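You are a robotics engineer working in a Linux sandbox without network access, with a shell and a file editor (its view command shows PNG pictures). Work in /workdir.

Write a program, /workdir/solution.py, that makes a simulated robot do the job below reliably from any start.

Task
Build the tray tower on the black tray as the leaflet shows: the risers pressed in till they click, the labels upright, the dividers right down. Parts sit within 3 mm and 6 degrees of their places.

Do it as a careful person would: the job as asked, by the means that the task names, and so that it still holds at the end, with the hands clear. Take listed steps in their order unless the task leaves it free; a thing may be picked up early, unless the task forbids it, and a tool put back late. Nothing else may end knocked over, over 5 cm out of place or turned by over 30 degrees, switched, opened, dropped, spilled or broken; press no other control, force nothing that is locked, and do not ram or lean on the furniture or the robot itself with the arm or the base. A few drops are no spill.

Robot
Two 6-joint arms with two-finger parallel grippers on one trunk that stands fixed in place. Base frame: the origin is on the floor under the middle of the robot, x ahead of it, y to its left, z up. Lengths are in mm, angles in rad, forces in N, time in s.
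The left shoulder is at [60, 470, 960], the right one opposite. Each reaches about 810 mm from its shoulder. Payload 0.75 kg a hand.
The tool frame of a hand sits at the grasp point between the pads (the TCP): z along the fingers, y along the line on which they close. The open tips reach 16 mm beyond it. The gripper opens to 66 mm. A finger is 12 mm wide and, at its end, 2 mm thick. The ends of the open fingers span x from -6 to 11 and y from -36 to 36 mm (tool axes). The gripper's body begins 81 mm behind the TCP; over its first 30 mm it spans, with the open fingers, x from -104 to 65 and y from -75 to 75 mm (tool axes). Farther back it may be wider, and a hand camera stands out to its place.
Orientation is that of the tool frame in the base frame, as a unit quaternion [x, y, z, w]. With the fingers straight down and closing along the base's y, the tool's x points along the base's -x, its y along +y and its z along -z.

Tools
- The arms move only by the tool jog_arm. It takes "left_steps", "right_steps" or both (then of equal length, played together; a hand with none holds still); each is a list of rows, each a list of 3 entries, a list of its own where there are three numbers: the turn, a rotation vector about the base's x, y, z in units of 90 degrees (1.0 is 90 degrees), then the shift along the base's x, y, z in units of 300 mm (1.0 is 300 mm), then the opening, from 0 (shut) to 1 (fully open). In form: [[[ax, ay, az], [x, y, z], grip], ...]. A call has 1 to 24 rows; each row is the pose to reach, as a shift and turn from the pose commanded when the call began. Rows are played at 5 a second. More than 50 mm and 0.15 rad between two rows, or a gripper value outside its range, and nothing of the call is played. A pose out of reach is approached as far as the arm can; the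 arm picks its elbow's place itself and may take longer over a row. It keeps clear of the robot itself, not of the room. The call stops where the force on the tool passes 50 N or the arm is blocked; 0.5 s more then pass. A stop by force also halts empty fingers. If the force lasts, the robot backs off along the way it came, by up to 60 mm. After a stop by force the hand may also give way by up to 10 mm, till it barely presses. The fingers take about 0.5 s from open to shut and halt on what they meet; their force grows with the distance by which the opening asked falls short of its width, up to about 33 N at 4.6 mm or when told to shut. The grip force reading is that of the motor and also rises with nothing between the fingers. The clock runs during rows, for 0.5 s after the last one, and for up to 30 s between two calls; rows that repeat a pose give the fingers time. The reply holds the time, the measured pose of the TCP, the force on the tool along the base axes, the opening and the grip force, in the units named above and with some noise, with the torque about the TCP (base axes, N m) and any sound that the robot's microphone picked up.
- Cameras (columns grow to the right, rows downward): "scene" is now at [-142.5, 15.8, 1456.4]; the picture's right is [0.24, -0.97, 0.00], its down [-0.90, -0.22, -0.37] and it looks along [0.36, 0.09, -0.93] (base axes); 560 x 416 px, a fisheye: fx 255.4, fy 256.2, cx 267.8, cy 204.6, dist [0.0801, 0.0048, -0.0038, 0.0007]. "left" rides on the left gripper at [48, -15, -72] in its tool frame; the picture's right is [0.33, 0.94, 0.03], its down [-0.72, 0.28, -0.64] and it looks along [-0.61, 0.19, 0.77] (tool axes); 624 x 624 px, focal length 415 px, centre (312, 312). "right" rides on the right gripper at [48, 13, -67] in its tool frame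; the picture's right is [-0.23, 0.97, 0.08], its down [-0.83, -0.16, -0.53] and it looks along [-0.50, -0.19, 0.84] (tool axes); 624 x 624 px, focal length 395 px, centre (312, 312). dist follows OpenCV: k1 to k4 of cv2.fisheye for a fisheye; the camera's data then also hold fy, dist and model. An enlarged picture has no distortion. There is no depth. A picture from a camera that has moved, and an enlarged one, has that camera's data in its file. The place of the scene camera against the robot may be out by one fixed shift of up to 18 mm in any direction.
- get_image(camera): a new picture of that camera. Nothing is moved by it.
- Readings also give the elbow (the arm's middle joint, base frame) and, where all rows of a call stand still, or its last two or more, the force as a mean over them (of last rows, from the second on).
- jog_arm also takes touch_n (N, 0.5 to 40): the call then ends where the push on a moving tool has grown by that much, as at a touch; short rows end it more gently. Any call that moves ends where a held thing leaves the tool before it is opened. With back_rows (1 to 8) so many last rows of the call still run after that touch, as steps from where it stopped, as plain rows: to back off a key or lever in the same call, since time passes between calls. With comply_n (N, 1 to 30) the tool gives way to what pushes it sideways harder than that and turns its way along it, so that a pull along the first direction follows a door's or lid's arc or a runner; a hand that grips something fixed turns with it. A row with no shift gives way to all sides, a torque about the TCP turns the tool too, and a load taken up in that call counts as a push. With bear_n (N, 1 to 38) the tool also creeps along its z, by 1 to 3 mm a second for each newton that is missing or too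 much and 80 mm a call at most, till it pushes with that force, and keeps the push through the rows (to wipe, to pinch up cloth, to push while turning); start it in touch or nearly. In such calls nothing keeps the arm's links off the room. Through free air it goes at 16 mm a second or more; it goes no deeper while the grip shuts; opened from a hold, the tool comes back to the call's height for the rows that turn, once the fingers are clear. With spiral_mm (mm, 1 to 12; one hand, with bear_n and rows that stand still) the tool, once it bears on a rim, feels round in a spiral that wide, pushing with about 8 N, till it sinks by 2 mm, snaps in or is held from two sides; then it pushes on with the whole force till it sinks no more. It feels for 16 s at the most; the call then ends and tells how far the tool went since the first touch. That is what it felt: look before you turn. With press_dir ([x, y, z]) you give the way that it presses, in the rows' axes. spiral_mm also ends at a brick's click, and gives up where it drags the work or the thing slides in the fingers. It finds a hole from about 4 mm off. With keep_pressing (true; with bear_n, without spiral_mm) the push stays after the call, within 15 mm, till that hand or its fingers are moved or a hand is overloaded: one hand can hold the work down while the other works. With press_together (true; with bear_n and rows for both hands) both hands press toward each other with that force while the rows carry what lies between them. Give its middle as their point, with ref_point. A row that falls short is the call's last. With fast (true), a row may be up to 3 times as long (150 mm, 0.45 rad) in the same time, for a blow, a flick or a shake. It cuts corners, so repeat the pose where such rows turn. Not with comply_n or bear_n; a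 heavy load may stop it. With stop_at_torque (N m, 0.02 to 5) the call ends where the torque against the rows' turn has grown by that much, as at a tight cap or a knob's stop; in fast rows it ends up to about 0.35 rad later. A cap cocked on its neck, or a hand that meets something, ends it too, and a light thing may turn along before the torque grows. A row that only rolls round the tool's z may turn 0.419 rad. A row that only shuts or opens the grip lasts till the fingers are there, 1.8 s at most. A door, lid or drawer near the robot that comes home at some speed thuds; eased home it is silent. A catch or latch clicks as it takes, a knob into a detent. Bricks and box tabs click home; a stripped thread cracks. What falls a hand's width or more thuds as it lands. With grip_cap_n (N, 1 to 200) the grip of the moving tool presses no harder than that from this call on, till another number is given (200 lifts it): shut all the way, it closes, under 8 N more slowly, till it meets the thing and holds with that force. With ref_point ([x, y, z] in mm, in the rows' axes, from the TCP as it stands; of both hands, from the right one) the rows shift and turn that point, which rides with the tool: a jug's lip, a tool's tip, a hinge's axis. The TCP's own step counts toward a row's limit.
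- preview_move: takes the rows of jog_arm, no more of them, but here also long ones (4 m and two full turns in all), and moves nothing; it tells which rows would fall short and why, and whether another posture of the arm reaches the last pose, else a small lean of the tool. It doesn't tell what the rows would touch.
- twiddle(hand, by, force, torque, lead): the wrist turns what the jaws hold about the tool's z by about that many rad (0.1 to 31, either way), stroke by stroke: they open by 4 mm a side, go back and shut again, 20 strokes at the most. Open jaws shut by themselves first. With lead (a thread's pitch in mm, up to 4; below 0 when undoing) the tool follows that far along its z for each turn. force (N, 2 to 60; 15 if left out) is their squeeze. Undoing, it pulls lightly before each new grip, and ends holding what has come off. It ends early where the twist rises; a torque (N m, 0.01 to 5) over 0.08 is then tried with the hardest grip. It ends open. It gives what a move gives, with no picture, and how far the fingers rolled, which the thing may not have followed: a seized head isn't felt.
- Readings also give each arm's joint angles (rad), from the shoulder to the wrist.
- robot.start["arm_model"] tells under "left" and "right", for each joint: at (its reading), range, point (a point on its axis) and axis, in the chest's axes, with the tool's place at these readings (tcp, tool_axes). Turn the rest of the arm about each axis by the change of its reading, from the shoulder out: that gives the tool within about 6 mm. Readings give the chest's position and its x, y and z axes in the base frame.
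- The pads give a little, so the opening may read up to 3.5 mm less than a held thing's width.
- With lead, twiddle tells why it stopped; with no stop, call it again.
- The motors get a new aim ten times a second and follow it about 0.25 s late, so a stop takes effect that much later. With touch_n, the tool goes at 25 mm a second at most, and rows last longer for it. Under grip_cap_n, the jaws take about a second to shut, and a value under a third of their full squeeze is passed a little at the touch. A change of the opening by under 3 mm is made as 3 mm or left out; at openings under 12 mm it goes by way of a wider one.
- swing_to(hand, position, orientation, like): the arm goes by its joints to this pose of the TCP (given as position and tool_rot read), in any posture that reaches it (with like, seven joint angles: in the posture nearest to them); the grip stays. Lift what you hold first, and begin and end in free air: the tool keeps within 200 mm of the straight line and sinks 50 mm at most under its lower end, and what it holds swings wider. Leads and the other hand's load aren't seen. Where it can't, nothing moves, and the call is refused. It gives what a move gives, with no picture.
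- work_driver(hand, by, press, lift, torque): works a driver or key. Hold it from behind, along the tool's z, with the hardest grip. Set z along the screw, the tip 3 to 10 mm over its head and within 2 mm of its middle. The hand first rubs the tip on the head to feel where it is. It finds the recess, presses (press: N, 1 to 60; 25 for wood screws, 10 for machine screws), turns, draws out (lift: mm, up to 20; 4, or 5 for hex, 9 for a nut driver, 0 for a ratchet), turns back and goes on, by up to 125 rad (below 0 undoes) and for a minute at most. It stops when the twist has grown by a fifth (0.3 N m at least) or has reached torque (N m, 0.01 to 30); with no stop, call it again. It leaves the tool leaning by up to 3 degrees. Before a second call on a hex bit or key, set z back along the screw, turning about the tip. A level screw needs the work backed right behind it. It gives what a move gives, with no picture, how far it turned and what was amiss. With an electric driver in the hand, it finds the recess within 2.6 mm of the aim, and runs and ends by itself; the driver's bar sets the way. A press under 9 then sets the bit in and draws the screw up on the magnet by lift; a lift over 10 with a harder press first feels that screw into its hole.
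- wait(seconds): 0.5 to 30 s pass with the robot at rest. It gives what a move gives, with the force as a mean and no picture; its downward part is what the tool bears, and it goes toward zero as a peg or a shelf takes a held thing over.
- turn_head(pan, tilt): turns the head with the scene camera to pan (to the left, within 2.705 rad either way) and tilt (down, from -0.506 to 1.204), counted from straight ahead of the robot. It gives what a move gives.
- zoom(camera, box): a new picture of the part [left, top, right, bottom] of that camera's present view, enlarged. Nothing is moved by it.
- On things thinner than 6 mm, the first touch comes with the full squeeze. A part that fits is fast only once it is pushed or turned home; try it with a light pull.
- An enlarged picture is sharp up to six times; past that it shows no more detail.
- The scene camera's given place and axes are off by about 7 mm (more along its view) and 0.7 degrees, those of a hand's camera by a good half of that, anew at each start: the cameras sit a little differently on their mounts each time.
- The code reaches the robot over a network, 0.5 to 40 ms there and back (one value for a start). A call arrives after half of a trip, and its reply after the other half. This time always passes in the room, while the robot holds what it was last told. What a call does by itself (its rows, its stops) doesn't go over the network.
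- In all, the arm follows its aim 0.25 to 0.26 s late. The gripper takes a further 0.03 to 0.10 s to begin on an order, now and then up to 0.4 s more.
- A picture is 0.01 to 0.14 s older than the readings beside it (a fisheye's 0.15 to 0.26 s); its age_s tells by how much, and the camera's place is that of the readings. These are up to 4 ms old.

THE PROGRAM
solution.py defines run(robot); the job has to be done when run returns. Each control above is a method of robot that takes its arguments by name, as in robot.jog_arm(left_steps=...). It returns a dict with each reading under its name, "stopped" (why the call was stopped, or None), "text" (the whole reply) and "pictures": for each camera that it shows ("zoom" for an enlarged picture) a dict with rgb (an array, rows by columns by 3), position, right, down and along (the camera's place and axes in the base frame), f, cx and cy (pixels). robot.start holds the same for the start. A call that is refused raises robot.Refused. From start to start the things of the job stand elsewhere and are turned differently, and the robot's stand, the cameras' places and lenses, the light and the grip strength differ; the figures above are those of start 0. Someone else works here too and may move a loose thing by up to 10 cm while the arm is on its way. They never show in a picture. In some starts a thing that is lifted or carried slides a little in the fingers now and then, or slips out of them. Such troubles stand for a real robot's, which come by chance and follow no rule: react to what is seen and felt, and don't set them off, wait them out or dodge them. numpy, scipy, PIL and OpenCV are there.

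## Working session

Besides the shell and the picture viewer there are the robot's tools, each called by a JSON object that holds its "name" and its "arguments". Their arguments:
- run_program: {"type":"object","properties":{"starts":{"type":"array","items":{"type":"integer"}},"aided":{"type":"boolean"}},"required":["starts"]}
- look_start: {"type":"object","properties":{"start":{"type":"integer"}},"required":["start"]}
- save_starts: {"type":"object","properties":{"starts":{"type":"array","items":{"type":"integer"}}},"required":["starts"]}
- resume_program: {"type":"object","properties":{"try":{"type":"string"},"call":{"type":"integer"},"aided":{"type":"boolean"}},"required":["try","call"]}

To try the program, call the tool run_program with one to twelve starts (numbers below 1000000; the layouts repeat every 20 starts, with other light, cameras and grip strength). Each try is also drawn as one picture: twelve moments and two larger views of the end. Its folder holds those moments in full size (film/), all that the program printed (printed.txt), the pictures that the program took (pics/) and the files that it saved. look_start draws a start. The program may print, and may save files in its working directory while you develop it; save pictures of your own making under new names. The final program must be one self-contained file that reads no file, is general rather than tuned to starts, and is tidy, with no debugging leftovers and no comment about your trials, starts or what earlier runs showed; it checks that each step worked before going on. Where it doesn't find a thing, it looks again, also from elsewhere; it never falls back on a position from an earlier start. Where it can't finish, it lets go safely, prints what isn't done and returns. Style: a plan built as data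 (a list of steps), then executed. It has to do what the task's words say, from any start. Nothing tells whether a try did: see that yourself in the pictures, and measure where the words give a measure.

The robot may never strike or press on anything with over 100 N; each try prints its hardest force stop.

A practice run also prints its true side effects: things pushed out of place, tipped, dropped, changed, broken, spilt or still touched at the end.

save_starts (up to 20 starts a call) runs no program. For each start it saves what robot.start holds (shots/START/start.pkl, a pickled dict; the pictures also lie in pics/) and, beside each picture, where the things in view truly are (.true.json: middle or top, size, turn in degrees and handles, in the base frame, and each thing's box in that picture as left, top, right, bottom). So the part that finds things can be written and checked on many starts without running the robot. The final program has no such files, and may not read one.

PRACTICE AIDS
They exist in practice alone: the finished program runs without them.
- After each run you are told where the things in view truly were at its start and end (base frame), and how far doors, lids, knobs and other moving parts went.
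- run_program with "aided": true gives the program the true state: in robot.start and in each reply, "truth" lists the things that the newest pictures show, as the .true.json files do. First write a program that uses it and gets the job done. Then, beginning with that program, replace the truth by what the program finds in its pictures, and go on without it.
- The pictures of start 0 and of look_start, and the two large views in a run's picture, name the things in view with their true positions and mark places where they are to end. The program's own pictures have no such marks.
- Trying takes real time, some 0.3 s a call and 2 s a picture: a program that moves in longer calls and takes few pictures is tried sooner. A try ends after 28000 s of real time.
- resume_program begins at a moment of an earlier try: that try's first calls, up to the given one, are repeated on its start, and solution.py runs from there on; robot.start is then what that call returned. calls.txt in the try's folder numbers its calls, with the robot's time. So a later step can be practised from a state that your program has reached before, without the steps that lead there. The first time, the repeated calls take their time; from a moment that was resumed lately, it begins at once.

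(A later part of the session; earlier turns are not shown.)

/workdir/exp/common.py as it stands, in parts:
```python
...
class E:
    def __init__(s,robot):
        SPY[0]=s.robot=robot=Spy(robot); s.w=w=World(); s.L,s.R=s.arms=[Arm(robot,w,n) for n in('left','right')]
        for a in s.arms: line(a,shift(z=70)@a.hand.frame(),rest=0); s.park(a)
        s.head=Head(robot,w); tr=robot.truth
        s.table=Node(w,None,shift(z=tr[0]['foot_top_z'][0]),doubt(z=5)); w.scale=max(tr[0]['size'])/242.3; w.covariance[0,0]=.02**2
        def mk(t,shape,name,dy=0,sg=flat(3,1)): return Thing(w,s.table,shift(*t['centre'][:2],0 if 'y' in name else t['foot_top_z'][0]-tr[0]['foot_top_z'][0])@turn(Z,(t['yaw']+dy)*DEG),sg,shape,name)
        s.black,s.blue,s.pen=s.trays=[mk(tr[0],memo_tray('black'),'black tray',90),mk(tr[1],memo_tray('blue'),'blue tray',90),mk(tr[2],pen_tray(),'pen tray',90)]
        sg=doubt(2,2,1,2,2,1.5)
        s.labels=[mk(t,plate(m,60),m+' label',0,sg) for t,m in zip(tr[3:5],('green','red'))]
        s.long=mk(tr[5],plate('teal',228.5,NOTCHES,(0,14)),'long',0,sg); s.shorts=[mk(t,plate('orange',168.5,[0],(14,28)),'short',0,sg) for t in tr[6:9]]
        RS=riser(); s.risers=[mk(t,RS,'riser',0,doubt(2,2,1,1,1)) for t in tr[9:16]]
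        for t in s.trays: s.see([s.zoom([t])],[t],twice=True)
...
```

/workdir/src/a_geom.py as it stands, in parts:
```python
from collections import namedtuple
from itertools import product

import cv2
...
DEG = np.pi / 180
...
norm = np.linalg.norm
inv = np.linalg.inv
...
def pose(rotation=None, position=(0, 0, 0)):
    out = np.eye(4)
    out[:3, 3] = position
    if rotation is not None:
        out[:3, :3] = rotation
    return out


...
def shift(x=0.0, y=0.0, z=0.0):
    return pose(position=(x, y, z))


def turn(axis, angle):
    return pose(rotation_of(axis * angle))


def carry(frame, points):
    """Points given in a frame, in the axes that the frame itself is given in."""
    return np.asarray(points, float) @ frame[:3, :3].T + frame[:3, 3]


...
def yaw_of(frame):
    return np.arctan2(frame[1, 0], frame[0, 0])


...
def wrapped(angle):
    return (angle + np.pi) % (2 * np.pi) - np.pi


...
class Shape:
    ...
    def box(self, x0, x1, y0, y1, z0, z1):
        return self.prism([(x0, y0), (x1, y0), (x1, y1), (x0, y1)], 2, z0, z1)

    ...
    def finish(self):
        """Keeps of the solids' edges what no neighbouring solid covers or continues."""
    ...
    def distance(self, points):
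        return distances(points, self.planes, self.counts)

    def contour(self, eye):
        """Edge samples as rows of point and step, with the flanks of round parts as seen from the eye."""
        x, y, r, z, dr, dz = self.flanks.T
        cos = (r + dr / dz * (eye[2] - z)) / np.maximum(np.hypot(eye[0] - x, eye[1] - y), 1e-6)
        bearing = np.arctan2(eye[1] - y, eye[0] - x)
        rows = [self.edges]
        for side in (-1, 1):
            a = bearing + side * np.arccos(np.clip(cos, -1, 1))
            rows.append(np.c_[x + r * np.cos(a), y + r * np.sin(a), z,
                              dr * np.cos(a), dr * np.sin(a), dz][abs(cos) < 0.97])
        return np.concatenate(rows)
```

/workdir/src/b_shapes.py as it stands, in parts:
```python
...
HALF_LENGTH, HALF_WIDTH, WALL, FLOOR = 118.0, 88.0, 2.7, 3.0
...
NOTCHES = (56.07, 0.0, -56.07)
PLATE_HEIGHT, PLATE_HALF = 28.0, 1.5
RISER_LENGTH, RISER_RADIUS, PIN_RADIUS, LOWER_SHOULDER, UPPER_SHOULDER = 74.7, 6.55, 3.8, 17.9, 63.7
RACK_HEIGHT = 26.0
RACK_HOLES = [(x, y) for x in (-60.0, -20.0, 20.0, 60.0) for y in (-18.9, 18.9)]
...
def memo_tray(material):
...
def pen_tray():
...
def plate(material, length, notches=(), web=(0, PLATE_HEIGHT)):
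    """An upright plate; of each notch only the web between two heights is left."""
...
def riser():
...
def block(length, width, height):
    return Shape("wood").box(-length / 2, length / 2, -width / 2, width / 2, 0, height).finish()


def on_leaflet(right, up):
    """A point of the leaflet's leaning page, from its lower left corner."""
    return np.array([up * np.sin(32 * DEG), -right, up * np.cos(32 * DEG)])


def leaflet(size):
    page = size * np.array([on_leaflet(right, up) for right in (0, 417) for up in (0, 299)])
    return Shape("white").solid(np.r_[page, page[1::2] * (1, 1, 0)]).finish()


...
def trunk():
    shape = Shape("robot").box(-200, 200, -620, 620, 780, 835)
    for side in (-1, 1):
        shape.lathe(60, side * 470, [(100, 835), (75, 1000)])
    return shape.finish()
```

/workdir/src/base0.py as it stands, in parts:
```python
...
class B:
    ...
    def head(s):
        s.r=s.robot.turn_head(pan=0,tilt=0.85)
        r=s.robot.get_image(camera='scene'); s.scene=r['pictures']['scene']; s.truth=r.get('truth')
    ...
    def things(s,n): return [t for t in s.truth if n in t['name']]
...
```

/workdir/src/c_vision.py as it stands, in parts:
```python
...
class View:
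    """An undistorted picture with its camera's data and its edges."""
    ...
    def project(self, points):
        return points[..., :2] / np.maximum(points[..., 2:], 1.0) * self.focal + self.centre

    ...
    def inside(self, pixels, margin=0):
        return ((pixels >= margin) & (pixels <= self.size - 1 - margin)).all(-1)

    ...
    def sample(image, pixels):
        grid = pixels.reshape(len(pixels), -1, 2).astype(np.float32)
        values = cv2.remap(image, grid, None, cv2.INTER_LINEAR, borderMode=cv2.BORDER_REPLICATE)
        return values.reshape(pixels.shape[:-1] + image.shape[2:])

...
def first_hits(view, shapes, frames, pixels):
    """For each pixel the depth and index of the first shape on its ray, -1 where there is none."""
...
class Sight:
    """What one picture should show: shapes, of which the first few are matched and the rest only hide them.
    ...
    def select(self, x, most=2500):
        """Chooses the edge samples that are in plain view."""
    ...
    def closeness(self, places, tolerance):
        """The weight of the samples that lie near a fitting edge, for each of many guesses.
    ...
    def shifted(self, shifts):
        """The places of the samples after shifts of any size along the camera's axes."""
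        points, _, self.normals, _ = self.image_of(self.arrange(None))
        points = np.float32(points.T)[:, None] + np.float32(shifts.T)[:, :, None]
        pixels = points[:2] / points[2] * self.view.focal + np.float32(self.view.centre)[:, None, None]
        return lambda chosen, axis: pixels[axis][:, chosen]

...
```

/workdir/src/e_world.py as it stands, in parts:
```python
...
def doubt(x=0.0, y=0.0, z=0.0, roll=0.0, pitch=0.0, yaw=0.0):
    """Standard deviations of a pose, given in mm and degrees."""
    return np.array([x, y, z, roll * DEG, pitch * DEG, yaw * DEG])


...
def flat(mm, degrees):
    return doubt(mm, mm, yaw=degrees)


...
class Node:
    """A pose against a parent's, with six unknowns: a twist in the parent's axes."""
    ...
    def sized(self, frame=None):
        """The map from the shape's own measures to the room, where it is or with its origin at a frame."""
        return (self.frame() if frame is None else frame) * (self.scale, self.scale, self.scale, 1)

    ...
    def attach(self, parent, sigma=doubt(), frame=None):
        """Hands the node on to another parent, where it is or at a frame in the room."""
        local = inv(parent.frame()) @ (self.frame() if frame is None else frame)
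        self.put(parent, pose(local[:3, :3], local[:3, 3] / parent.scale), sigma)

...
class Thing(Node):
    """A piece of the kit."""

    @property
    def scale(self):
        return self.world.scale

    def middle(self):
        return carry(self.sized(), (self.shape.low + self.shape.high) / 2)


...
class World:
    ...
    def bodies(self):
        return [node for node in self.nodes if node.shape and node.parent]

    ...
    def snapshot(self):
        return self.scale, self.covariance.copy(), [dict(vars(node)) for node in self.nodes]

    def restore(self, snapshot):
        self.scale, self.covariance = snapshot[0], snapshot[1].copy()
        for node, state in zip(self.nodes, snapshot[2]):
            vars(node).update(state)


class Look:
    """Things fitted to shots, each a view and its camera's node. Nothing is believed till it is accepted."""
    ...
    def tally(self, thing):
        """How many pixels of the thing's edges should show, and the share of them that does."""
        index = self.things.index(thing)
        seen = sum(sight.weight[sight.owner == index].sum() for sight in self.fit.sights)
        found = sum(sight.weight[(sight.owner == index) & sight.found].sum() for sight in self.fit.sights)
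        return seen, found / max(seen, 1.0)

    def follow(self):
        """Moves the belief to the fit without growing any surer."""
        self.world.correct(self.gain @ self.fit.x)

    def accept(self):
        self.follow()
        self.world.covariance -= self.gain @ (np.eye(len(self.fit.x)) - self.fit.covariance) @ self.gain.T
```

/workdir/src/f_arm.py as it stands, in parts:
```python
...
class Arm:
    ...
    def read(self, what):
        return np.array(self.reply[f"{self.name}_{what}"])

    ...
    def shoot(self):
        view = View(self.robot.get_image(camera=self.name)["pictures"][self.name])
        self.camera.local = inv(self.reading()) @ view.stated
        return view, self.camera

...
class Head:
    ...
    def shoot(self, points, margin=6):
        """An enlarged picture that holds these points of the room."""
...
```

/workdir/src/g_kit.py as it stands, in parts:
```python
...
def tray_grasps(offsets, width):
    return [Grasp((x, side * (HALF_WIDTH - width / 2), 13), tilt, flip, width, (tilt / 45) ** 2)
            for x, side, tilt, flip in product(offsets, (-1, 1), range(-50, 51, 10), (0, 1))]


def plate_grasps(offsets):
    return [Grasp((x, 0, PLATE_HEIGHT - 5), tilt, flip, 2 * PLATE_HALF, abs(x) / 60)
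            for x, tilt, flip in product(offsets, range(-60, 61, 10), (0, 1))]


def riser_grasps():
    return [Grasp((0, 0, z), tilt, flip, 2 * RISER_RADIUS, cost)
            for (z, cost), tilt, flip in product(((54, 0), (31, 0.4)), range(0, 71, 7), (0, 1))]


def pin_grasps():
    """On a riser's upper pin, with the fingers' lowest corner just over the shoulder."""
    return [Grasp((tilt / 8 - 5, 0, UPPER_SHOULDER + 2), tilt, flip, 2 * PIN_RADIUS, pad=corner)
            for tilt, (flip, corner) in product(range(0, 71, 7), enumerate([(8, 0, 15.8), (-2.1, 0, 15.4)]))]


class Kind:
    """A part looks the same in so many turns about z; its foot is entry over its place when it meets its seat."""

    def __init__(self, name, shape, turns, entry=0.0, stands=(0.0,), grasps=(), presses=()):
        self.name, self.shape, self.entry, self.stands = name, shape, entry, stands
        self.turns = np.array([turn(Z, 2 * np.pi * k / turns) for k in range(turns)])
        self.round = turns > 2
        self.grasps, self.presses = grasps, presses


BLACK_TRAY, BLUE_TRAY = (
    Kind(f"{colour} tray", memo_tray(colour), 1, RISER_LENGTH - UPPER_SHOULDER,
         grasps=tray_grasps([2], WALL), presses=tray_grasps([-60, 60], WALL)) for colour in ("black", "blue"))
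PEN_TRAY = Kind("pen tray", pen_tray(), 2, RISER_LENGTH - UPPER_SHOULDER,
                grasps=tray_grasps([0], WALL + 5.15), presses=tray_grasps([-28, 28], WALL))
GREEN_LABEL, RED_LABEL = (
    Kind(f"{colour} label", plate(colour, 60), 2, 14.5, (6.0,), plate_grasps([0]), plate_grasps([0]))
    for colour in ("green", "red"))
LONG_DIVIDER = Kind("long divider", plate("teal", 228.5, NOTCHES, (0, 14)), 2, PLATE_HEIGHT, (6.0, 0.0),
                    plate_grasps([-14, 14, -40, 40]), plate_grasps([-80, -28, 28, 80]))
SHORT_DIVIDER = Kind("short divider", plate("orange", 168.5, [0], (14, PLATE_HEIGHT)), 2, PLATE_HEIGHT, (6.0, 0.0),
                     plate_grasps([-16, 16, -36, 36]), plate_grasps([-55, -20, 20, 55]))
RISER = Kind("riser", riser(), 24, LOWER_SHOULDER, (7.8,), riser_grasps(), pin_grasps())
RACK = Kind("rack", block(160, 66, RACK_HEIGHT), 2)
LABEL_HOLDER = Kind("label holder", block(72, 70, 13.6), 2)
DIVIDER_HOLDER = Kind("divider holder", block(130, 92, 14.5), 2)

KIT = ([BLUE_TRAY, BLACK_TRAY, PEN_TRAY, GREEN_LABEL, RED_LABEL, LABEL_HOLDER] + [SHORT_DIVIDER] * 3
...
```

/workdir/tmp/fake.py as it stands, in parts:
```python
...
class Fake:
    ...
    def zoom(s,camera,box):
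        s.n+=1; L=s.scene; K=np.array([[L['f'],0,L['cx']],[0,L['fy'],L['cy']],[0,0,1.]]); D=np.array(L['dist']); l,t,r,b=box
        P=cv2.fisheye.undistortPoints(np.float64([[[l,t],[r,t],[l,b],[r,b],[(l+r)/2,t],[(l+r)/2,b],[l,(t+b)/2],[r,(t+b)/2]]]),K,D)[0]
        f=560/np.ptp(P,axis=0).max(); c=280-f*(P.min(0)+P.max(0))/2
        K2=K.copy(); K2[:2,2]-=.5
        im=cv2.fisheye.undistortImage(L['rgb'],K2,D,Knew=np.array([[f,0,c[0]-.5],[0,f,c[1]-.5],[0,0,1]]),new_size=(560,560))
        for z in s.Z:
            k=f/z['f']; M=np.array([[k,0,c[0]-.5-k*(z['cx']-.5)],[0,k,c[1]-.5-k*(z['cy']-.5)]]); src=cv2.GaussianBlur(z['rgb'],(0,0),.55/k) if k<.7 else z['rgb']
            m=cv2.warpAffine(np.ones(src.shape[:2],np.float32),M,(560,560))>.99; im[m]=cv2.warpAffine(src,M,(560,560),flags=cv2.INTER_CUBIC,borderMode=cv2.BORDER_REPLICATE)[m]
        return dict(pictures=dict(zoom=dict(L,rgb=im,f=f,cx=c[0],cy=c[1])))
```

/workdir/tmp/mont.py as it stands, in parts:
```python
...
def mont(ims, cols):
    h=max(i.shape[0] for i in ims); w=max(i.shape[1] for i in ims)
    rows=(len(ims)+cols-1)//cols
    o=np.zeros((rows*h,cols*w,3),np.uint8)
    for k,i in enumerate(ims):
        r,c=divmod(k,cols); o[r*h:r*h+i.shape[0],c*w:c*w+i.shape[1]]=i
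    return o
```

```bash
cd /workdir && python - <<'E'
def sub(f,a,b):
    s=open(f).read(); assert a in s,(f,a); open(f,'w').write(s.replace(a,b,1))
sub('src/e_world.py','''    """A piece of the kit."""

''','''    """A piece of the kit; without a parent, it is not known where it is."""

    def __init__(self, world, kind):
        super().__init__(world, None, pose(), shape=kind.shape, name=kind.name)
        self.kind, self.fitted = kind, False

''')
sub('src/e_world.py','''        return carry(self.sized(), (self.shape.low + self.shape.high) / 2)
''','''        return carry(self.sized(), self.shape.middle)

    def corners(self):
        return carry(self.sized(), self.shape.corners)
''')
E
cat > src/h_bench.py <<'E'


# ---------------------------------------------------------------------------
# Finding the things on the table with the scene camera
# ---------------------------------------------------------------------------

Rest = namedtuple("Rest", "support height attitudes")
Guess = namedtuple("Guess", "score support frame")


def on_level(shot, pixels, z):
    """Where the rays of these pixels pass a height."""
    view, camera = shot
    eye = camera.frame()
    rays = view.rays(pixels) @ eye[:3, :3].T
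    return eye[:3, 3] + rays * (z - eye[2, 3]) / np.minimum(rays[:, 2:], -0.01)


def pixels_of(shot, points):
    return shot[0].project(carry(inv(shot[1].frame()), points))


def owners(shot, bodies, pixels):
    """For each pixel the index of the body that it shows, -1 for none."""
    frames = [inv(shot[1].frame()) @ body.sized() for body in bodies]
    return first_hits(shot[0], [body.shape for body in bodies], frames, pixels)[1]


def around(point, reach):
    return point + reach * np.array([X, -X, Y, -Y, Z / 2])


class Bench:
    AREA = np.array([[180.0, -720.0], [900.0, 720.0]])      # the part of the table that the arms can reach
    FOUND = 0.6

    def __init__(self, robot, world):
        self.world, self.head = world, Head(robot, world)
        self.table = Node(world, None, shift(z=750), doubt(z=12), Shape("").box(0, 1200, -999, 999, -99, 0).finish())
        self.trunk = Node(world, None, pose(), shape=trunk())
        self.leaflet, self.clutter = Node(world, None, pose()), Node(world, None, pose())
        self.things = [Thing(world, kind) for kind in KIT]
        self.labels = self.colour = self.overview = None
        self.shots = []

    def all(self, kind):
        return [thing for thing in self.things if thing.kind is kind]

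    def obstacles(self):
        return [node for node in (self.table, self.trunk, self.leaflet, self.clutter) if node.shape] + self.world.bodies()

    def level(self):
        return self.table.frame()[2, 3]

    def look_round(self):
        (near, right), (far, left) = self.AREA
        self.overview, self.shots = self.head.shoot(list(product((near, far), (right, left), [self.level()]))), []
        grid = list(product(range(350, 700, 10), range(-500, 600, 10), [self.level()]))
        colours = View.sample(self.overview[0].soft, pixels_of(self.overview, grid))
        self.colour = np.median(colours[colours.sum(1) >= np.median(colours.sum(1))], axis=0)

    def close_up(self, points):
        """An enlarged picture that holds the points; one of this survey serves again."""
        for shot in self.shots:
            if shot[0].inside(pixels_of(shot, points), 6).all():
                return shot
        self.shots.append(self.head.shoot(points))
        self.shots.sort(key=lambda shot: -shot[0].focal)
        return max(self.shots, key=lambda shot: shot[0].inside(pixels_of(shot, points), 6).sum())

    def guesses(self, shot, thing, rest, allowed):
        """The poses at rest in which the thing's outline best meets the picture's edges."""
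        view, eye, shape = shot[0], inv(shot[1].frame()), thing.shape
        pixels = np.argwhere(view.mask(shape.material, self.colour))[:, ::-1]
        stride = max(1, int(np.clip(shape.radius / 20, 1.5, 8) * view.focal / 900))
        pixels = pixels[(pixels % stride == 0).all(1)]
        middles = np.array([carry(thing.sized(attitude), shape.middle) for attitude in rest.attitudes])
        places = on_level(shot, pixels, carry(rest.support.sized(), rest.height * Z)[2] + middles[0, 2])
        keep = ((places[:, :2] > self.AREA[0]) & (places[:, :2] < self.AREA[1])).all(1) & allowed(places)
        alike = [body for body in self.world.bodies() if body.shape.material == shape.material and body is not thing]
        places, found = places[keep][owners(shot, alike, pixels[keep]) < 0], []
        cells = np.round((places[:, :2] - places[:1, :2]) / 400) @ (1, 10)
        for cell, (attitude, middle) in product(np.unique(cells), zip(rest.attitudes, middles)):
            origins = places[cells == cell] - middle
            frame = eye @ thing.sized(shift(*origins.mean(0)) @ attitude)
            sight = Sight(view, [shape], lambda _: [frame], 1)
            sight.select(None, 150)
            if len(sight.rows) > 10:
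                scores = sight.closeness(sight.shifted((origins - origins.mean(0)) @ eye[:3, :3].T), stride / 2 + 1)
                found += [Guess(scores[i] / sight.weight.sum(), rest.support, shift(*origins[i]) @ attitude)
                          for i in np.argsort(-scores)[:12]]
        return found

    def best_guesses(self, shot, thing, rests, allowed, apart, count):
        """The best few guesses that differ by some mm, counting a radian as a hundred."""
        best = []
        for guess in sorted((g for rest in rests for g in self.guesses(shot, thing, rest, allowed)),
                            key=lambda g: -g.score):
            if all(norm((guess.frame - other.frame) * (70, 70, 70, 1)) > apart for other in best):
                best.append(guess)
            if len(best) == count:
                break
        return best

    def try_guesses(self, shot, thing, guesses):
        """Fits the thing from each guess and keeps the best fit, if it is a good one."""
        before, best, record = self.world.snapshot(), None, self.FOUND
        slack = 2 + thing.shape.radius / 40
        for guess in guesses:
            thing.attach(guess.support, flat(slack, min(8.0, 1.6 * slack / thing.shape.radius / DEG)), guess.frame)
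            Look(self.world, [shot], [thing]).follow()
            look = Look(self.world, [shot], [thing], tries=0)
            seen, support = look.tally(thing)
            if support * seen / (seen + 15) > record:
                look.accept()
                best, record = self.world.snapshot(), support * seen / (seen + 15)
            self.world.restore(before)
        self.world.restore(best or before)
        return best is not None

    def search_near(self, thing, rests, spot, reach, allowed=None):
        shot = self.close_up(around(spot, reach + thing.shape.radius))
        allowed = allowed or (lambda places: norm((places - spot)[:, :2], axis=1) < reach)
        return self.try_guesses(shot, thing, self.best_guesses(shot, thing, rests, allowed, 8, 5))

    def search(self, thing, rests):
        for guess in self.best_guesses(self.overview, thing, rests, lambda _: True, 150, 5):
            if self.search_near(thing, rests, carry(thing.sized(guess.frame), thing.shape.middle), 30):
                return True
        return False

    @staticmethod
    def headings(kind, whole=False):
        span = 2 * np.pi / (1 if whole else len(kind.turns))
        return [turn(Z, yaw) for yaw in np.arange(0, span - 0.01, min(15 * DEG, 14 / kind.shape.radius))]

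    def search_rack(self, riser):
        rack, = self.all(RACK)
        if not rack.parent:
            return False
        shot = self.close_up(around(rack.middle() + 30 * Z, 115))
        taken = [other.frame()[:3, 3] for other in self.all(RISER) if other.parent] + [np.zeros(3)]
        feet = carry(rack.sized(), [(x, y, RISER.stands[0]) for x, y in RACK_HOLES])
        for foot in sorted(feet, key=norm):
            if norm(taken - foot, axis=1).min() > 12 and self.try_guesses(shot, riser, [Guess(1, self.table, shift(*foot))]):
                return True
        return self.search_near(riser, [Rest(self.table, RISER.stands[0], [pose()])], rack.middle() + 30 * Z, 77,
                                lambda places: rack.shape.distance(carry(inv(rack.sized()), places) * (1, 1, 0)) < 20)

    def find(self, thing):
        kind = thing.kind
        if kind is RISER:
            return self.search_rack(thing)
        return self.search(thing, [Rest(self.table, height, self.headings(kind)) for height in kind.stands])

    def read_leaflet(self):
        """Finds the leaflet by its two drawings of labels; the upper one goes on the black tray."""
        shot = self.head.shoot(list(product([650], (-450, 400), self.level() + np.array([0, 300]))))
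        blobs, record = [], 12.0
        for kind in (GREEN_LABEL, RED_LABEL):
            mask = cv2.morphologyEx(shot[0].mask(kind.shape.material, self.colour), cv2.MORPH_OPEN, np.ones((4, 4)))
            blobs += [(kind, centre - 1) for centre in cv2.connectedComponentsWithStats(mask)[3][1:]]
        black, blue = (cv2.distanceTransform(255 - shot[0].mask(colour, self.colour), cv2.DIST_L2, 3)
                       for colour in ("black", "blue"))
        drawn = np.array([on_leaflet(158.8, 224.3), on_leaflet(58.2, 136.1)])
        for (first, upper), (second, lower), size in product(blobs, blobs, np.arange(0.8, 1.3, 0.004)):
            if first is second or upper[1] > lower[1]:
                continue
            points = np.array([on_level(shot, pixel[None], self.level() + size * point[2])[0]
                               for pixel, point in zip((upper, lower), drawn)])
            ratio = complex(*(points[0] - points[1])[:2]) / complex(*(drawn[0] - drawn[1])[:2])
            frame = shift(*points[0]) @ turn(Z, np.angle(ratio)) @ shift(*-size * drawn[0])
            trays = pixels_of(shot, carry(frame, size * np.array([on_leaflet(58, 217), on_leaflet(360, 227)])))
            miss = 400 * abs(abs(ratio) - size) + View.sample(black, trays)[0] + View.sample(blue, trays)[1]
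            if miss < record and abs(np.angle(ratio)) < 45 * DEG:
                record, self.labels = miss, (first, second)
                self.leaflet.local, self.leaflet.shape = frame, leaflet(size)

    def find_clutter(self):
        """Puts a post over each wooden thing that is not of the kit."""
        mask = cv2.morphologyEx(self.overview[0].mask("wood", self.colour), cv2.MORPH_OPEN, np.ones((3, 3)))
        for node in self.obstacles()[1:]:
            for corners, _ in node.shape.solids if node is not self.clutter else []:
                outline = cv2.convexHull(np.int32(pixels_of(self.overview, carry(node.sized(), corners)).clip(-999, 999)))
                cv2.polylines(cv2.fillConvexPoly(mask, outline, 0), [outline], True, 0, 7)
        count, blobs = cv2.connectedComponents(mask)
        shape = Shape("")
        for k in range(1, count):
            points = on_level(self.overview, np.argwhere(blobs == k)[:, ::-1], self.level() + 8)
            (x0, y0, _), (x1, y1, _) = points.min(0) - 8, points.max(0) + 8
            if len(points) > 5 and x1 - x0 < 150 and y1 - y0 < 150 and self.AREA[0, 0] < x1 < self.AREA[1, 0]:
                shape.box(x0, x1, y0, y1, self.level(), self.level() + 70)
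        self.clutter.shape = shape.finish() if shape.solids else None

    def survey(self):
        self.look_round()
        for thing in self.things:
            if not thing.parent:
                self.find(thing)
        self.read_leaflet()
        self.find_clutter()
E
cat > tmp/t10.py <<'E'
from fake import *
def cmp(b,tr):
    out=[]; eye=b.head.camera.frame()[:3,3]; off=None
    for t in b.things:
        if not t.parent: out.append('MISSING '+t.name); continue
        key={'blue tray':'memo','black tray':'memo','pen tray':'pen','green label':'label p','red label':'label p','riser':'riser'}.get(t.name,t.name)
        c=[u for u in tr if key in u['name']]
        if not c: continue
        m=eye+(t.middle()-eye)*(tr[0]['foot_top_z'][0]-eye[2])/(b.level()-eye[2]); u=min(c,key=lambda u:norm(u['centre']-m)); d=u['centre']-m
        if off is None: off=d
        dy=wrapped(len(t.kind.turns)*(yaw_of(t.frame())-(u['yaw']+90*('tray' in t.name))*DEG))/len(t.kind.turns)/DEG
        if norm(d-off)>11 or (abs(dy)>2 and t.name!='riser'): out.append(f'{t.name} {(d-off).round()} {dy:.0f}')
    return out
IM=[];IR=[]
for n in map(int,sys.argv[2:]):
    r=Fake(n); w=World(); t0=time.time(); b=Bench(r,w); b.survey()
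    print(n,f'{time.time()-t0:.0f}s zooms',r.n,'scale %.3f %.3f'%(w.scale,max(r.truth[0]['size'])/242.5),b.labels and b.labels[0].name,cmp(b,r.truth),flush=True)
    im=wire(*b.overview,b.obstacles()[2:],k=1.6); y=int(pixels_of(b.overview,[[620,0,750]])[0,1]*1.6); im=im[y-170:y+170].copy(); cv2.putText(im,str(n),(5,25),0,1,(0,0,255),2); IM.append(im)
cv2.imwrite(sys.argv[1],mont(IM,2))
E
cat tmp/mont.py; cd tmp; export OMP_NUM_THREADS=1 OPENBLAS_NUM_THREADS=1; (python t10.py a.png 0 1 2 3 4 5 6 7 9 & python t10.py b.png 10 11 12 13 14 15 16 18 19; wait)
```

```text
import cv2, numpy as np, sys
def mont(ims, cols):
    h=max(i.shape[0] for i in ims); w=max(i.shape[1] for i in ims)
    rows=(len(ims)+cols-1)//cols
    o=np.zeros((rows*h,cols*w,3),np.uint8)
    for k,i in enumerate(ims):
        r,c=divmod(k,cols); o[r*h:r*h+i.shape[0],c*w:c*w+i.shape[1]]=i
    return o
10 13s zooms 10 scale 0.996 1.006 red label ['green label [-13.  -3.  -0.] -1', 'red label [ 26. -11.  -0.] -1', 'short divider [  6. -17.   6.] -1', 'short divider [ 10. -21.  -0.] -1', 'riser [ 23. -16.   0.] 7', 'riser [ 24. -14.   0.] 1', 'riser [-14.  -1.   0.] 2', 'riser [ 22. -15.   0.] 2', 'riser [ 23. -14.   0.] 1', 'riser [-2. 37.  0.] 3', 'riser [ 24. -13.   0.] 3', 'riser [-14.   1.   0.] 4']
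0 18s zooms 9 scale 0.933 0.928 None ['short divider [ 4. 12.  5.] -1', 'short divider [  2. -11.   5.] -1', 'short divider [  3. -11.   5.] -1', 'long divider [ 9.  8. -1.] -1', 'riser [-42.   4.  -1.] -6']
11 13s zooms 10 scale 0.945 0.953 red label ['MISSING red label', 'MISSING riser']
1 16s zooms 9 scale 1.066 1.068 None ['red label [ 75. 827.  -0.] -80', 'riser [-41.  10.  -0.] 5']
12 13s zooms 9 scale 1.027 1.031 None ['short divider [-6. 13. -0.] 0', 'short divider [ -6. -14.   6.] -0', 'short divider [ -9. -40.   6.] -0', 'riser [-43.  -2.   0.] -1']
2 14s zooms 9 scale 0.937 0.932 None ['red label [-35.  -7.  -1.] -0', 'riser [-35.   9.   0.] -0', 'riser [-34.   9.   0.] 1', 'riser [-35.   9.   0.] 3', 'riser [-34.   9.   0.] -4', 'riser [-34.   9.   0.] 0', 'riser [-35.   9.   0.] 0']
13 17s zooms 9 scale 1.053 1.035 None ['pen tray [-7. 10.  0.] 1', 'short divider [-7. 10. -0.] 1', 'short divider [-11.  14.  -0.] 1', 'short divider [-10.  13.  -0.] 1', 'long divider [-9. 13. -0.] 1', 'riser [ 1. 34. -1.] 1', 'riser [ 0. 33. -1.] 2', 'riser [-1. 33. -1.] 4', 'riser [-1. 32. -1.] 1']
3 20s zooms 12 scale 0.961 0.924 green label ['MISSING blue tray', 'red label [ -5. -12.  -1.] 1', 'short divider [-3. 12.  5.] 0', 'short divider [-2. 12.  5.] 0', 'short divider [-2. 12.  5.] 0', 'long divider [-3. 11.  5.] 0', 'MISSING divider holder', 'riser [18. 19. -1.] 3', 'riser [18. 19. -1.] -5', 'riser [17. 20. -1.] -7', 'riser [16. 20. -1.] 2']
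14 18s zooms 9 scale 1.030 1.006 None ['green label [-277.  853.   -0.] 67', 'short divider [-2. 14.  6.] -1', 'short divider [-2. 14.  6.] -1', 'short divider [-2. 14.  6.] -1', 'long divider [-1. 14.  6.] -1', 'MISSING divider holder', 'riser [-6. 35. -1.] -7', 'riser [-6. 36. -1.] -2', 'riser [-7. 36. -1.] 7', 'riser [-7. 36. -1.] 4']
4 15s zooms 10 scale 1.061 1.072 None ['green label [172. 834.  -0.] -83', 'short divider [-11.   7.   6.] 1', 'short divider [-11.   8.   6.] 1', 'short divider [-10.   8.   6.] 1', 'divider holder [-7.  3.  0.] -89', 'riser [-35.  18.   1.] -6', 'riser [-17. -38.   1.] 5']
15 14s zooms 11 scale 0.934 0.928 None ['blue tray [0. 0. 0.] 180', 'pen tray [15.  1. -0.] -1', 'MISSING red label', 'short divider [14.  7.  5.] -1', 'short divider [14.  7.  5.] -1', 'short divider [13.  6.  5.] -1', 'long divider [16.  4. -1.] -1', 'riser [ 1. 36. -1.] -2']
5 19s zooms 9 scale 0.949 0.928 None ['MISSING green label', 'MISSING divider holder', 'riser [37.  6.  0.] 6', 'riser [37.  6.  0.] 6', 'riser [22. 37.  0.] 6', 'riser [37.  5.  0.] 6', 'riser [-12.  22.   0.] 6']
16 21s zooms 11 scale 0.937 0.936 red label ['MISSING short divider', 'MISSING short divider', 'MISSING short divider', 'MISSING divider holder', 'riser [-23.  27.   0.] -1', 'riser [-27. -24.   0.] -1', 'riser [-51.   2.   0.] -1', 'riser [-54. -49.   0.] -1', 'riser [-78. -23.   0.] -1', 'riser [-81. -74.   0.] -1', 'riser [-105.  -49.    0.] -1']
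6 17s zooms 10 scale 1.035 1.010 None ['MISSING green label', 'MISSING red label', 'short divider [-10. -18.   6.] 0', 'short divider [-10. -17.   6.] 0', 'riser [ 1. 32. -0.] -1']
18 13s zooms 8 scale 1.009 0.977 None ['green label [ -4. 840.  -0.] 48', 'red label [-16. 917.  -0.] 48', 'short divider [-6. 14.  5.] 0', 'short divider [-7. 16.  5.] 0', 'riser [39. -2. -0.] -2', 'riser [39. -3. -0.] -3', 'riser [39. -2. -0.] -1', 'riser [39. -3. -0.] -5', 'riser [37. 34. -0.] -6', 'riser [38. -3. -0.] -7', 'riser [-3. 33. -0.] -6']
19 13s zooms 9 scale 0.980 0.977 red label ['short divider [-0. 14. -1.] 0', 'short divider [-7. 18.  5.] 0', 'short divider [-8. -6.  5.] 0', 'riser [-37.  -2.   0.] 1', 'MISSING riser']
7 19s zooms 11 scale 1.032 0.994 None ['pen tray [-15. -13.   0.] -1', 'MISSING green label', 'MISSING red label', 'short divider [ -7. -10.   6.] -2', 'short divider [-0. 13.  6.] -2', 'short divider [-15. -34.   6.] -2', 'long divider [-3. 11.  6.] -2', 'riser [-20. -16.  -1.] 2', 'riser [-15. -55.  -1.] 1', 'riser [-61. -22.  -1.] 1', 'riser [-55. -60.  -1.] 1', 'riser [-101.  -28.   -1.] 1', 'riser [-96. -66.  -1.] 1', 'riser [-142.  -33.   -1.] 0', 'riser [-136.  -72.   -1.] 1']
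9 14s zooms 10 scale 1.012 1.019 None ['green label [-169.  798.   -0.] -68', 'short divider [  3. -21.  -0.] -0', 'riser [-41.  -4.  -0.] -3', 'riser [-41.  -4.  -0.] -5', 'riser [-42.  -4.  -0.] -7', 'riser [-42.  -4.  -0.] -3', 'riser [-42.  -4.  -0.] 2', 'riser [-42.  -4.  -0.] -1']
```

View /workdir/tmp/a.png

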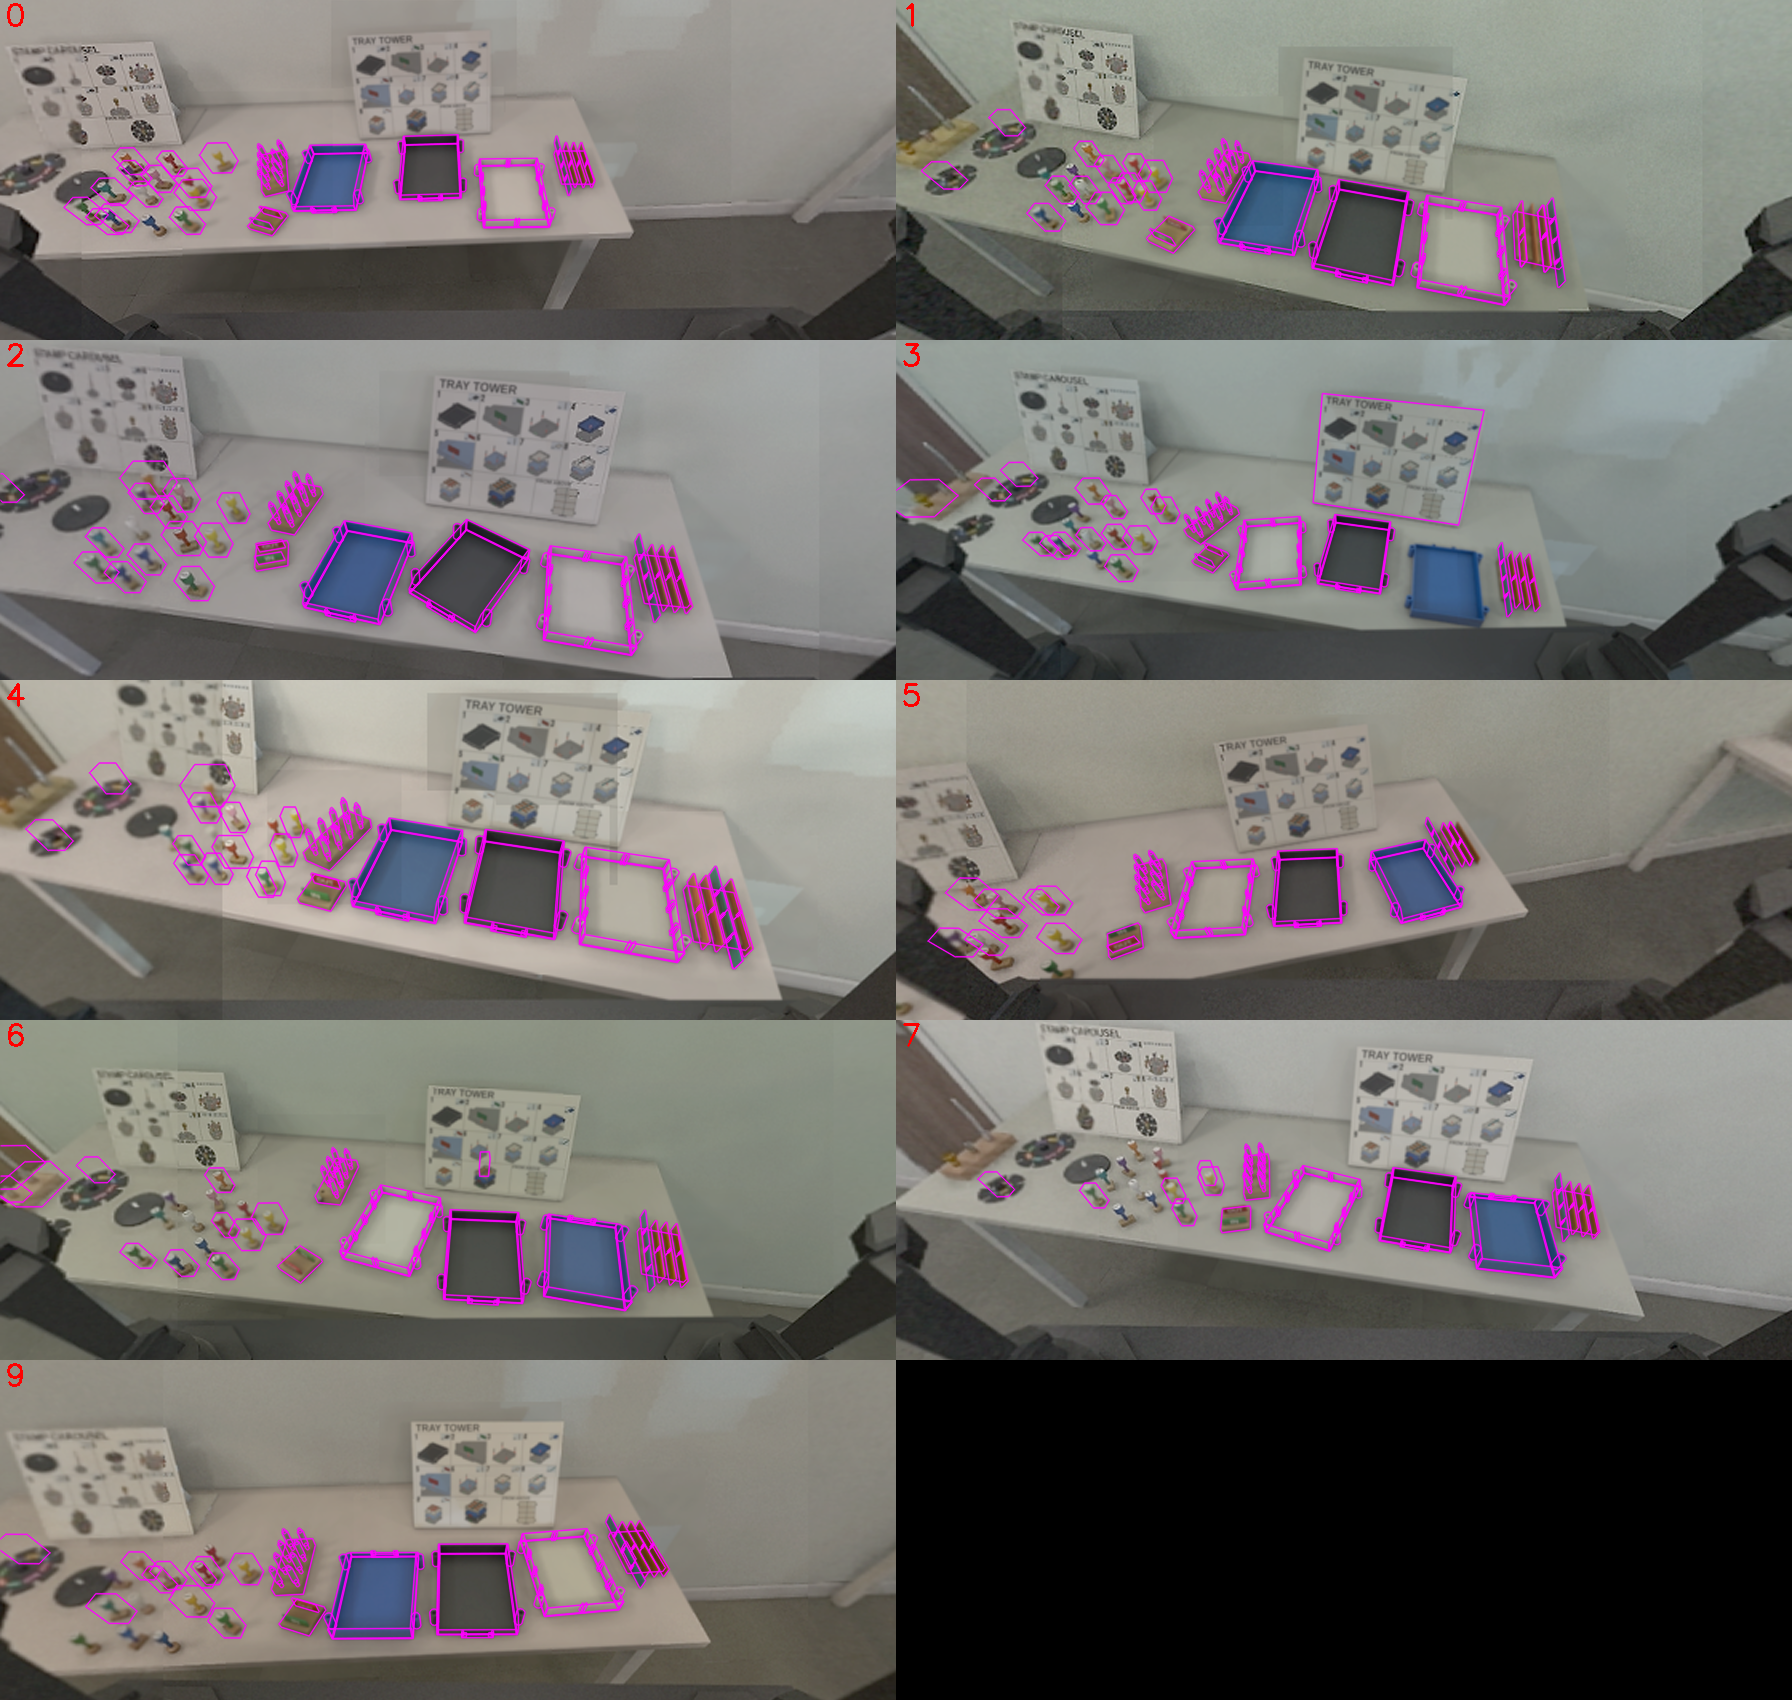

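```bash
cd /workdir && cat > tmp/sub.py <<'E'
def sub(f,a,b):
    f='/workdir/'+f; s=open(f).read(); assert a in s,(f,a); open(f,'w').write(s.replace(a,b,1))
def between(f,a,b,new):
    f='/workdir/'+f; s=open(f).read(); i=s.index(a); j=s.index(b,i) if b else len(s); open(f,'w').write(s[:i]+new+s[j:])
E
PYTHONPATH=tmp python - <<'E'
from sub import *
sub('src/a_geom.py','from collections import namedtuple\n','from collections import namedtuple\nfrom copy import copy\n')
sub('src/a_geom.py','''    def contour(self, eye):''','''    def above(self, height):
        """The same shape, sunk so deep in a holder that only its upper edges show."""
        shape = copy(self)
        shape.edges, shape.flanks = self.edges[self.edges[:, 2] >= height], self.flanks[self.flanks[:, 3] >= height]
        return shape

    def contour(self, eye):''')
between('src/g_kit.py','class Kind:',None,'''class Kind:
    """A part looks the same in so many turns about z, and its foot is entry over its place when it meets its seat.

    In its holder its foot is raised over the table, and sunk so deep in the holder.
    """

    def __init__(self, name, shape, turns, entry=0.0, grasps=(), presses=(), raised=0.0, sunk=0.0):
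        self.name, self.shape, self.entry, self.grasps, self.presses = name, shape, entry, grasps, presses
        self.turns = np.array([turn(Z, 2 * np.pi * k / turns) for k in range(turns)])
        self.raised, self.stored = raised, shape.above(sunk)


BLACK_TRAY, BLUE_TRAY = (Kind(f"{colour} tray", memo_tray(colour), 1, RISER_LENGTH - UPPER_SHOULDER,
                              tray_grasps([2], WALL), tray_grasps([-60, 60], WALL)) for colour in ("black", "blue"))
PEN_TRAY = Kind("pen tray", pen_tray(), 2, RISER_LENGTH - UPPER_SHOULDER,
                tray_grasps([0], WALL + 5.15), tray_grasps([-28, 28], WALL))
GREEN_LABEL, RED_LABEL = (Kind(f"{colour} label", plate(colour, 60), 2, 14.5,
                               plate_grasps([0]), plate_grasps([0]), 6.0, 8.0) for colour in ("green", "red"))
LONG_DIVIDER = Kind("long divider", plate("teal", 228.5, NOTCHES, (0, 14)), 2, PLATE_HEIGHT,
                    plate_grasps([-14, 14, -40, 40]), plate_grasps([-80, -28, 28, 80]), 5.0, 9.0)
SHORT_DIVIDER = Kind("short divider", plate("orange", 168.5, [0], (14, PLATE_HEIGHT)), 2, PLATE_HEIGHT,
                     plate_grasps([-16, 16, -36, 36]), plate_grasps([-55, -20, 20, 55]), 5.0, 9.0)
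RISER = Kind("riser", riser(), 24, LOWER_SHOULDER, riser_grasps(), pin_grasps(), 7.8, 17.0)
RACK = Kind("rack", block(160, 66, RACK_HEIGHT), 2)

KIT = [BLUE_TRAY, BLACK_TRAY, PEN_TRAY, GREEN_LABEL, RED_LABEL, LONG_DIVIDER, *[SHORT_DIVIDER] * 3, RACK, *[RISER] * 8]
''')
f='src/h_bench.py'
between(f,'    def look_round','    def close_up','''    def look_round(self):
        """Takes overlapping pictures of the middle, the left and the right of the table, and notes its colour."""
        self.tiles = [self.head.shoot(list(product((300, 850), sides, [self.level()])))
                      for sides in ((-430, 430), (100, 800), (-720, -100))]
        self.shots = []
        grid = list(product(range(350, 650, 10), range(-400, 700, 10), [self.level()]))
        colours = np.concatenate([View.sample(tile[0].soft, pixels_of(tile, grid))[tile[0].inside(pixels_of(tile, grid))]
                                  for tile in self.tiles[:2]])
        self.colour = np.median(colours[colours.sum(1) >= np.median(colours.sum(1))], axis=0)

''')
sub(f,'''        self.labels = self.colour = self.overview = None
        self.shots = []''','''        self.labels = self.colour = None
        self.tiles, self.shots = [], []''')
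sub(f,'''        alike = [body''','''        if self.leaflet.shape:
            keep &= (carry(inv(self.leaflet.local), places)[:, 0] < 0) | (owners(shot, [self.leaflet], pixels) < 0)
        alike = [body''')
sub(f,"            if len(sight.rows) > 10:\n","            if len(sight.rows) > 10 and view.inside(view.project(carry(frame, shape.corners))).mean() > 0.7:\n")
between(f,'    def best_guesses','    def try_guesses','''    def best_guesses(self, shots, thing, rests, allowed, apart, count):
        """The best few guesses that lie some mm apart."""
        guesses = [guess for shot, rest in product(shots, rests) for guess in self.guesses(shot, thing, rest, allowed)]
        best = []
        for guess in sorted(guesses, key=lambda guess: -guess.score):
            if len(best) < count and all(norm((guess.frame - other.frame) * (40, 40, 40, 1)) > apart for other in best):
                best.append(guess)
        return best

''')
between(f,'        return self.try_guesses(shot, thing, self.best_guesses','            if self.search_near','''        apart = max(8.0, np.median(thing.shape.high - thing.shape.low) / 4)
        return self.try_guesses(shot, thing, self.best_guesses([shot], thing, rests, allowed, apart, 4))

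    def search(self, thing, rests):
        for guess in self.best_guesses(self.tiles, thing, rests, lambda _: True, 130, 5):
''')
sub(f,"RISER.stands[0]) for","RISER.raised) for"); sub(f,"RISER.stands[0], [","RISER.raised, [")
between(f,'    def find(self','        blobs, record','''    def find(self, thing):
        kind, thing.shape = thing.kind, thing.kind.stored
        if kind is RISER:
            return self.search_rack(thing)
        return self.search(thing, [Rest(self.table, kind.raised, self.headings(kind))])

    def read_leaflet(self):
        """Finds the leaflet by its two drawings of labels; the upper one goes on the black tray."""
        shot = self.tiles[0]
''')
between(f,'    def find_clutter',None,'''    def find_clutter(self):
        """Puts a post over each wooden foot that is not the kit's."""
        shape, found = Shape(""), [thing for thing in self.things if thing.parent]
        for tile in self.tiles[1:]:
            mask = cv2.morphologyEx(tile[0].mask("wood", self.colour), cv2.MORPH_OPEN, np.ones((3, 3)))
            count, blobs = cv2.connectedComponents(mask)
            for k in range(1, count):
                points = on_level(tile, np.argwhere(blobs == k)[:, ::-1], self.level() + 8)
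                (x0, y0, _), (x1, y1, _) = points.min(0) - 4, points.max(0) + 4
                gap = min([99] + [thing.shape.distance(carry(inv(thing.sized()), points)).min() for thing in found])
                if len(points) > 30 and gap > 22 and max(x1 - x0, y1 - y0) < 150 and 200 < x1 < 900:
                    shape.box(x0, x1, y0, y1, self.level(), self.level() + 68)
        self.clutter.shape = shape.finish() if shape.solids else None

    def survey(self):
        self.look_round()
        self.read_leaflet()
        for thing in self.things:
            if not thing.parent:
                self.find(thing)
        self.find_clutter()
''')
E
cat > tmp/t10.py <<'E'
from fake import *
def cmp(b,tr):
    out=['MISSING '+t.name for t in b.things if not t.parent]
    key=lambda t:{'blue tray':'memo','black tray':'memo','pen tray':'pen','green label':'label p','red label':'label p','riser':'riser'}.get(t.name,t.name)
    C=lambda p:complex(*p[:2]); A=np.array([[C(t.middle()),1] for t in b.things[:3]]); k=np.linalg.lstsq(A,[C(tr[i]['centre']) for i in(1,0,2)],rcond=None)[0]
    for u in tr:
        c=[t for t in b.things if t.parent and key(t) in u['name']]
        if not c: continue
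        e=lambda t:C(u['centre'])-k@[C(t.middle()),1]; t=min(c,key=lambda t:abs(e(t)))
        dy=wrapped(len(t.kind.turns)*(yaw_of(t.frame())-(u['yaw']+90*('tray' in t.name))*DEG))/len(t.kind.turns)/DEG
        if abs(e(t))>5 or (abs(dy)>2.5 and t.name!='riser'): out.append(f'{t.name} {e(t):.0f} {dy:.0f}')
    return out
if __name__=='__main__':
  IM=[]
  for n in map(int,sys.argv[2:]):
    r=Fake(n); w=World(); t0=time.time(); b=Bench(r,w); b.survey()
    print(n,f'{time.time()-t0:.0f}s zooms',r.n,b.labels and b.labels[0].name,cmp(b,r.truth),flush=True)
    sh=b.head.shoot([[350,750,750],[350,-650,750]]); im=wire(*sh,b.obstacles()[2:],k=1.6); y=int(pixels_of(sh,[[620,0,750]])[0,1]*1.6); im=im[y-190:y+190].copy(); cv2.putText(im,str(n),(5,25),0,1,(0,0,255),2); IM.append(im)
  cv2.imwrite(sys.argv[1],mont(IM,2))
E
sed -i 's|(0,0),.55/k|(0,0),.35/k|' tmp/fake.py
cd tmp; export OMP_NUM_THREADS=1 OPENBLAS_NUM_THREADS=1; (python t10.py a.png 0 1 2 3 4 5 6 7 9 & python t10.py b.png 10 11 12 13 14 15 16 18 19; wait)
```

```text
10 16s zooms 9 red label ['green label -40+8j -0']
0 18s zooms 10 None []
11 16s zooms 10 red label ['long divider 6-5j -1']
1 17s zooms 8 red label ['red label 76+830j -80', 'red label 37+848j -80', 'short divider 13+49j -0', 'short divider 6+25j -0']
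12 16s zooms 9 green label ['riser 42+22j 5']
2 18s zooms 9 None ['short divider 3+22j -0', 'short divider -3-22j -0']
13 17s zooms 10 green label []
3 17s zooms 9 green label []
14 15s zooms 9 green label []
4 18s zooms 10 None []
15 17s zooms 9 None []
5 16s zooms 9 green label ['long divider 5-2j 0']
16 15s zooms 9 red label []
6 18s zooms 10 None ['MISSING riser', 'riser -20+41j -4']
18 17s zooms 10 green label []
7 17s zooms 9 green label []
19 16s zooms 9 red label ['MISSING riser', 'riser -24-31j 0']
9 17s zooms 9 None []
```

```bash
cd /workdir/tmp; export OMP_NUM_THREADS=1 OPENBLAS_NUM_THREADS=1; cat > t11.py <<'E'
from fake import *
IM=[]
for n in (0,2,6,15):
    r=Fake(n); w=World(); b=Bench(r,w); b.look_round(); v=b.tiles[0][0]; im=v.rgb[:,:,::-1].copy()
    for m,c in(('red',(0,0,255)),('green',(0,255,0)),('blue',(255,0,0)),('black',(0,0,0))): im[v.mask(m,b.colour)>0]=c
    IM.append(cv2.resize(im[:330,110:440],(440,440)))
for n,k in((1,RED_LABEL),(10,RED_LABEL),(1,LONG_DIVIDER),(2,LONG_DIVIDER),(6,RACK),(12,RACK),(19,RACK),(0,RACK)):
    r=Fake(n); w=World(); b=Bench(r,w); b.survey(); t=b.all(GREEN_LABEL if n==1 and k is RED_LABEL else k)[0]; sh=b.head.shoot(t.corners())
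    im=wire(*sh,b.obstacles()[2:],k=1.1); IM.append(im[70:510,90:530])
cv2.imwrite('a.png',mont(IM,4))
E
python t11.py
```

```text
(no output)
```

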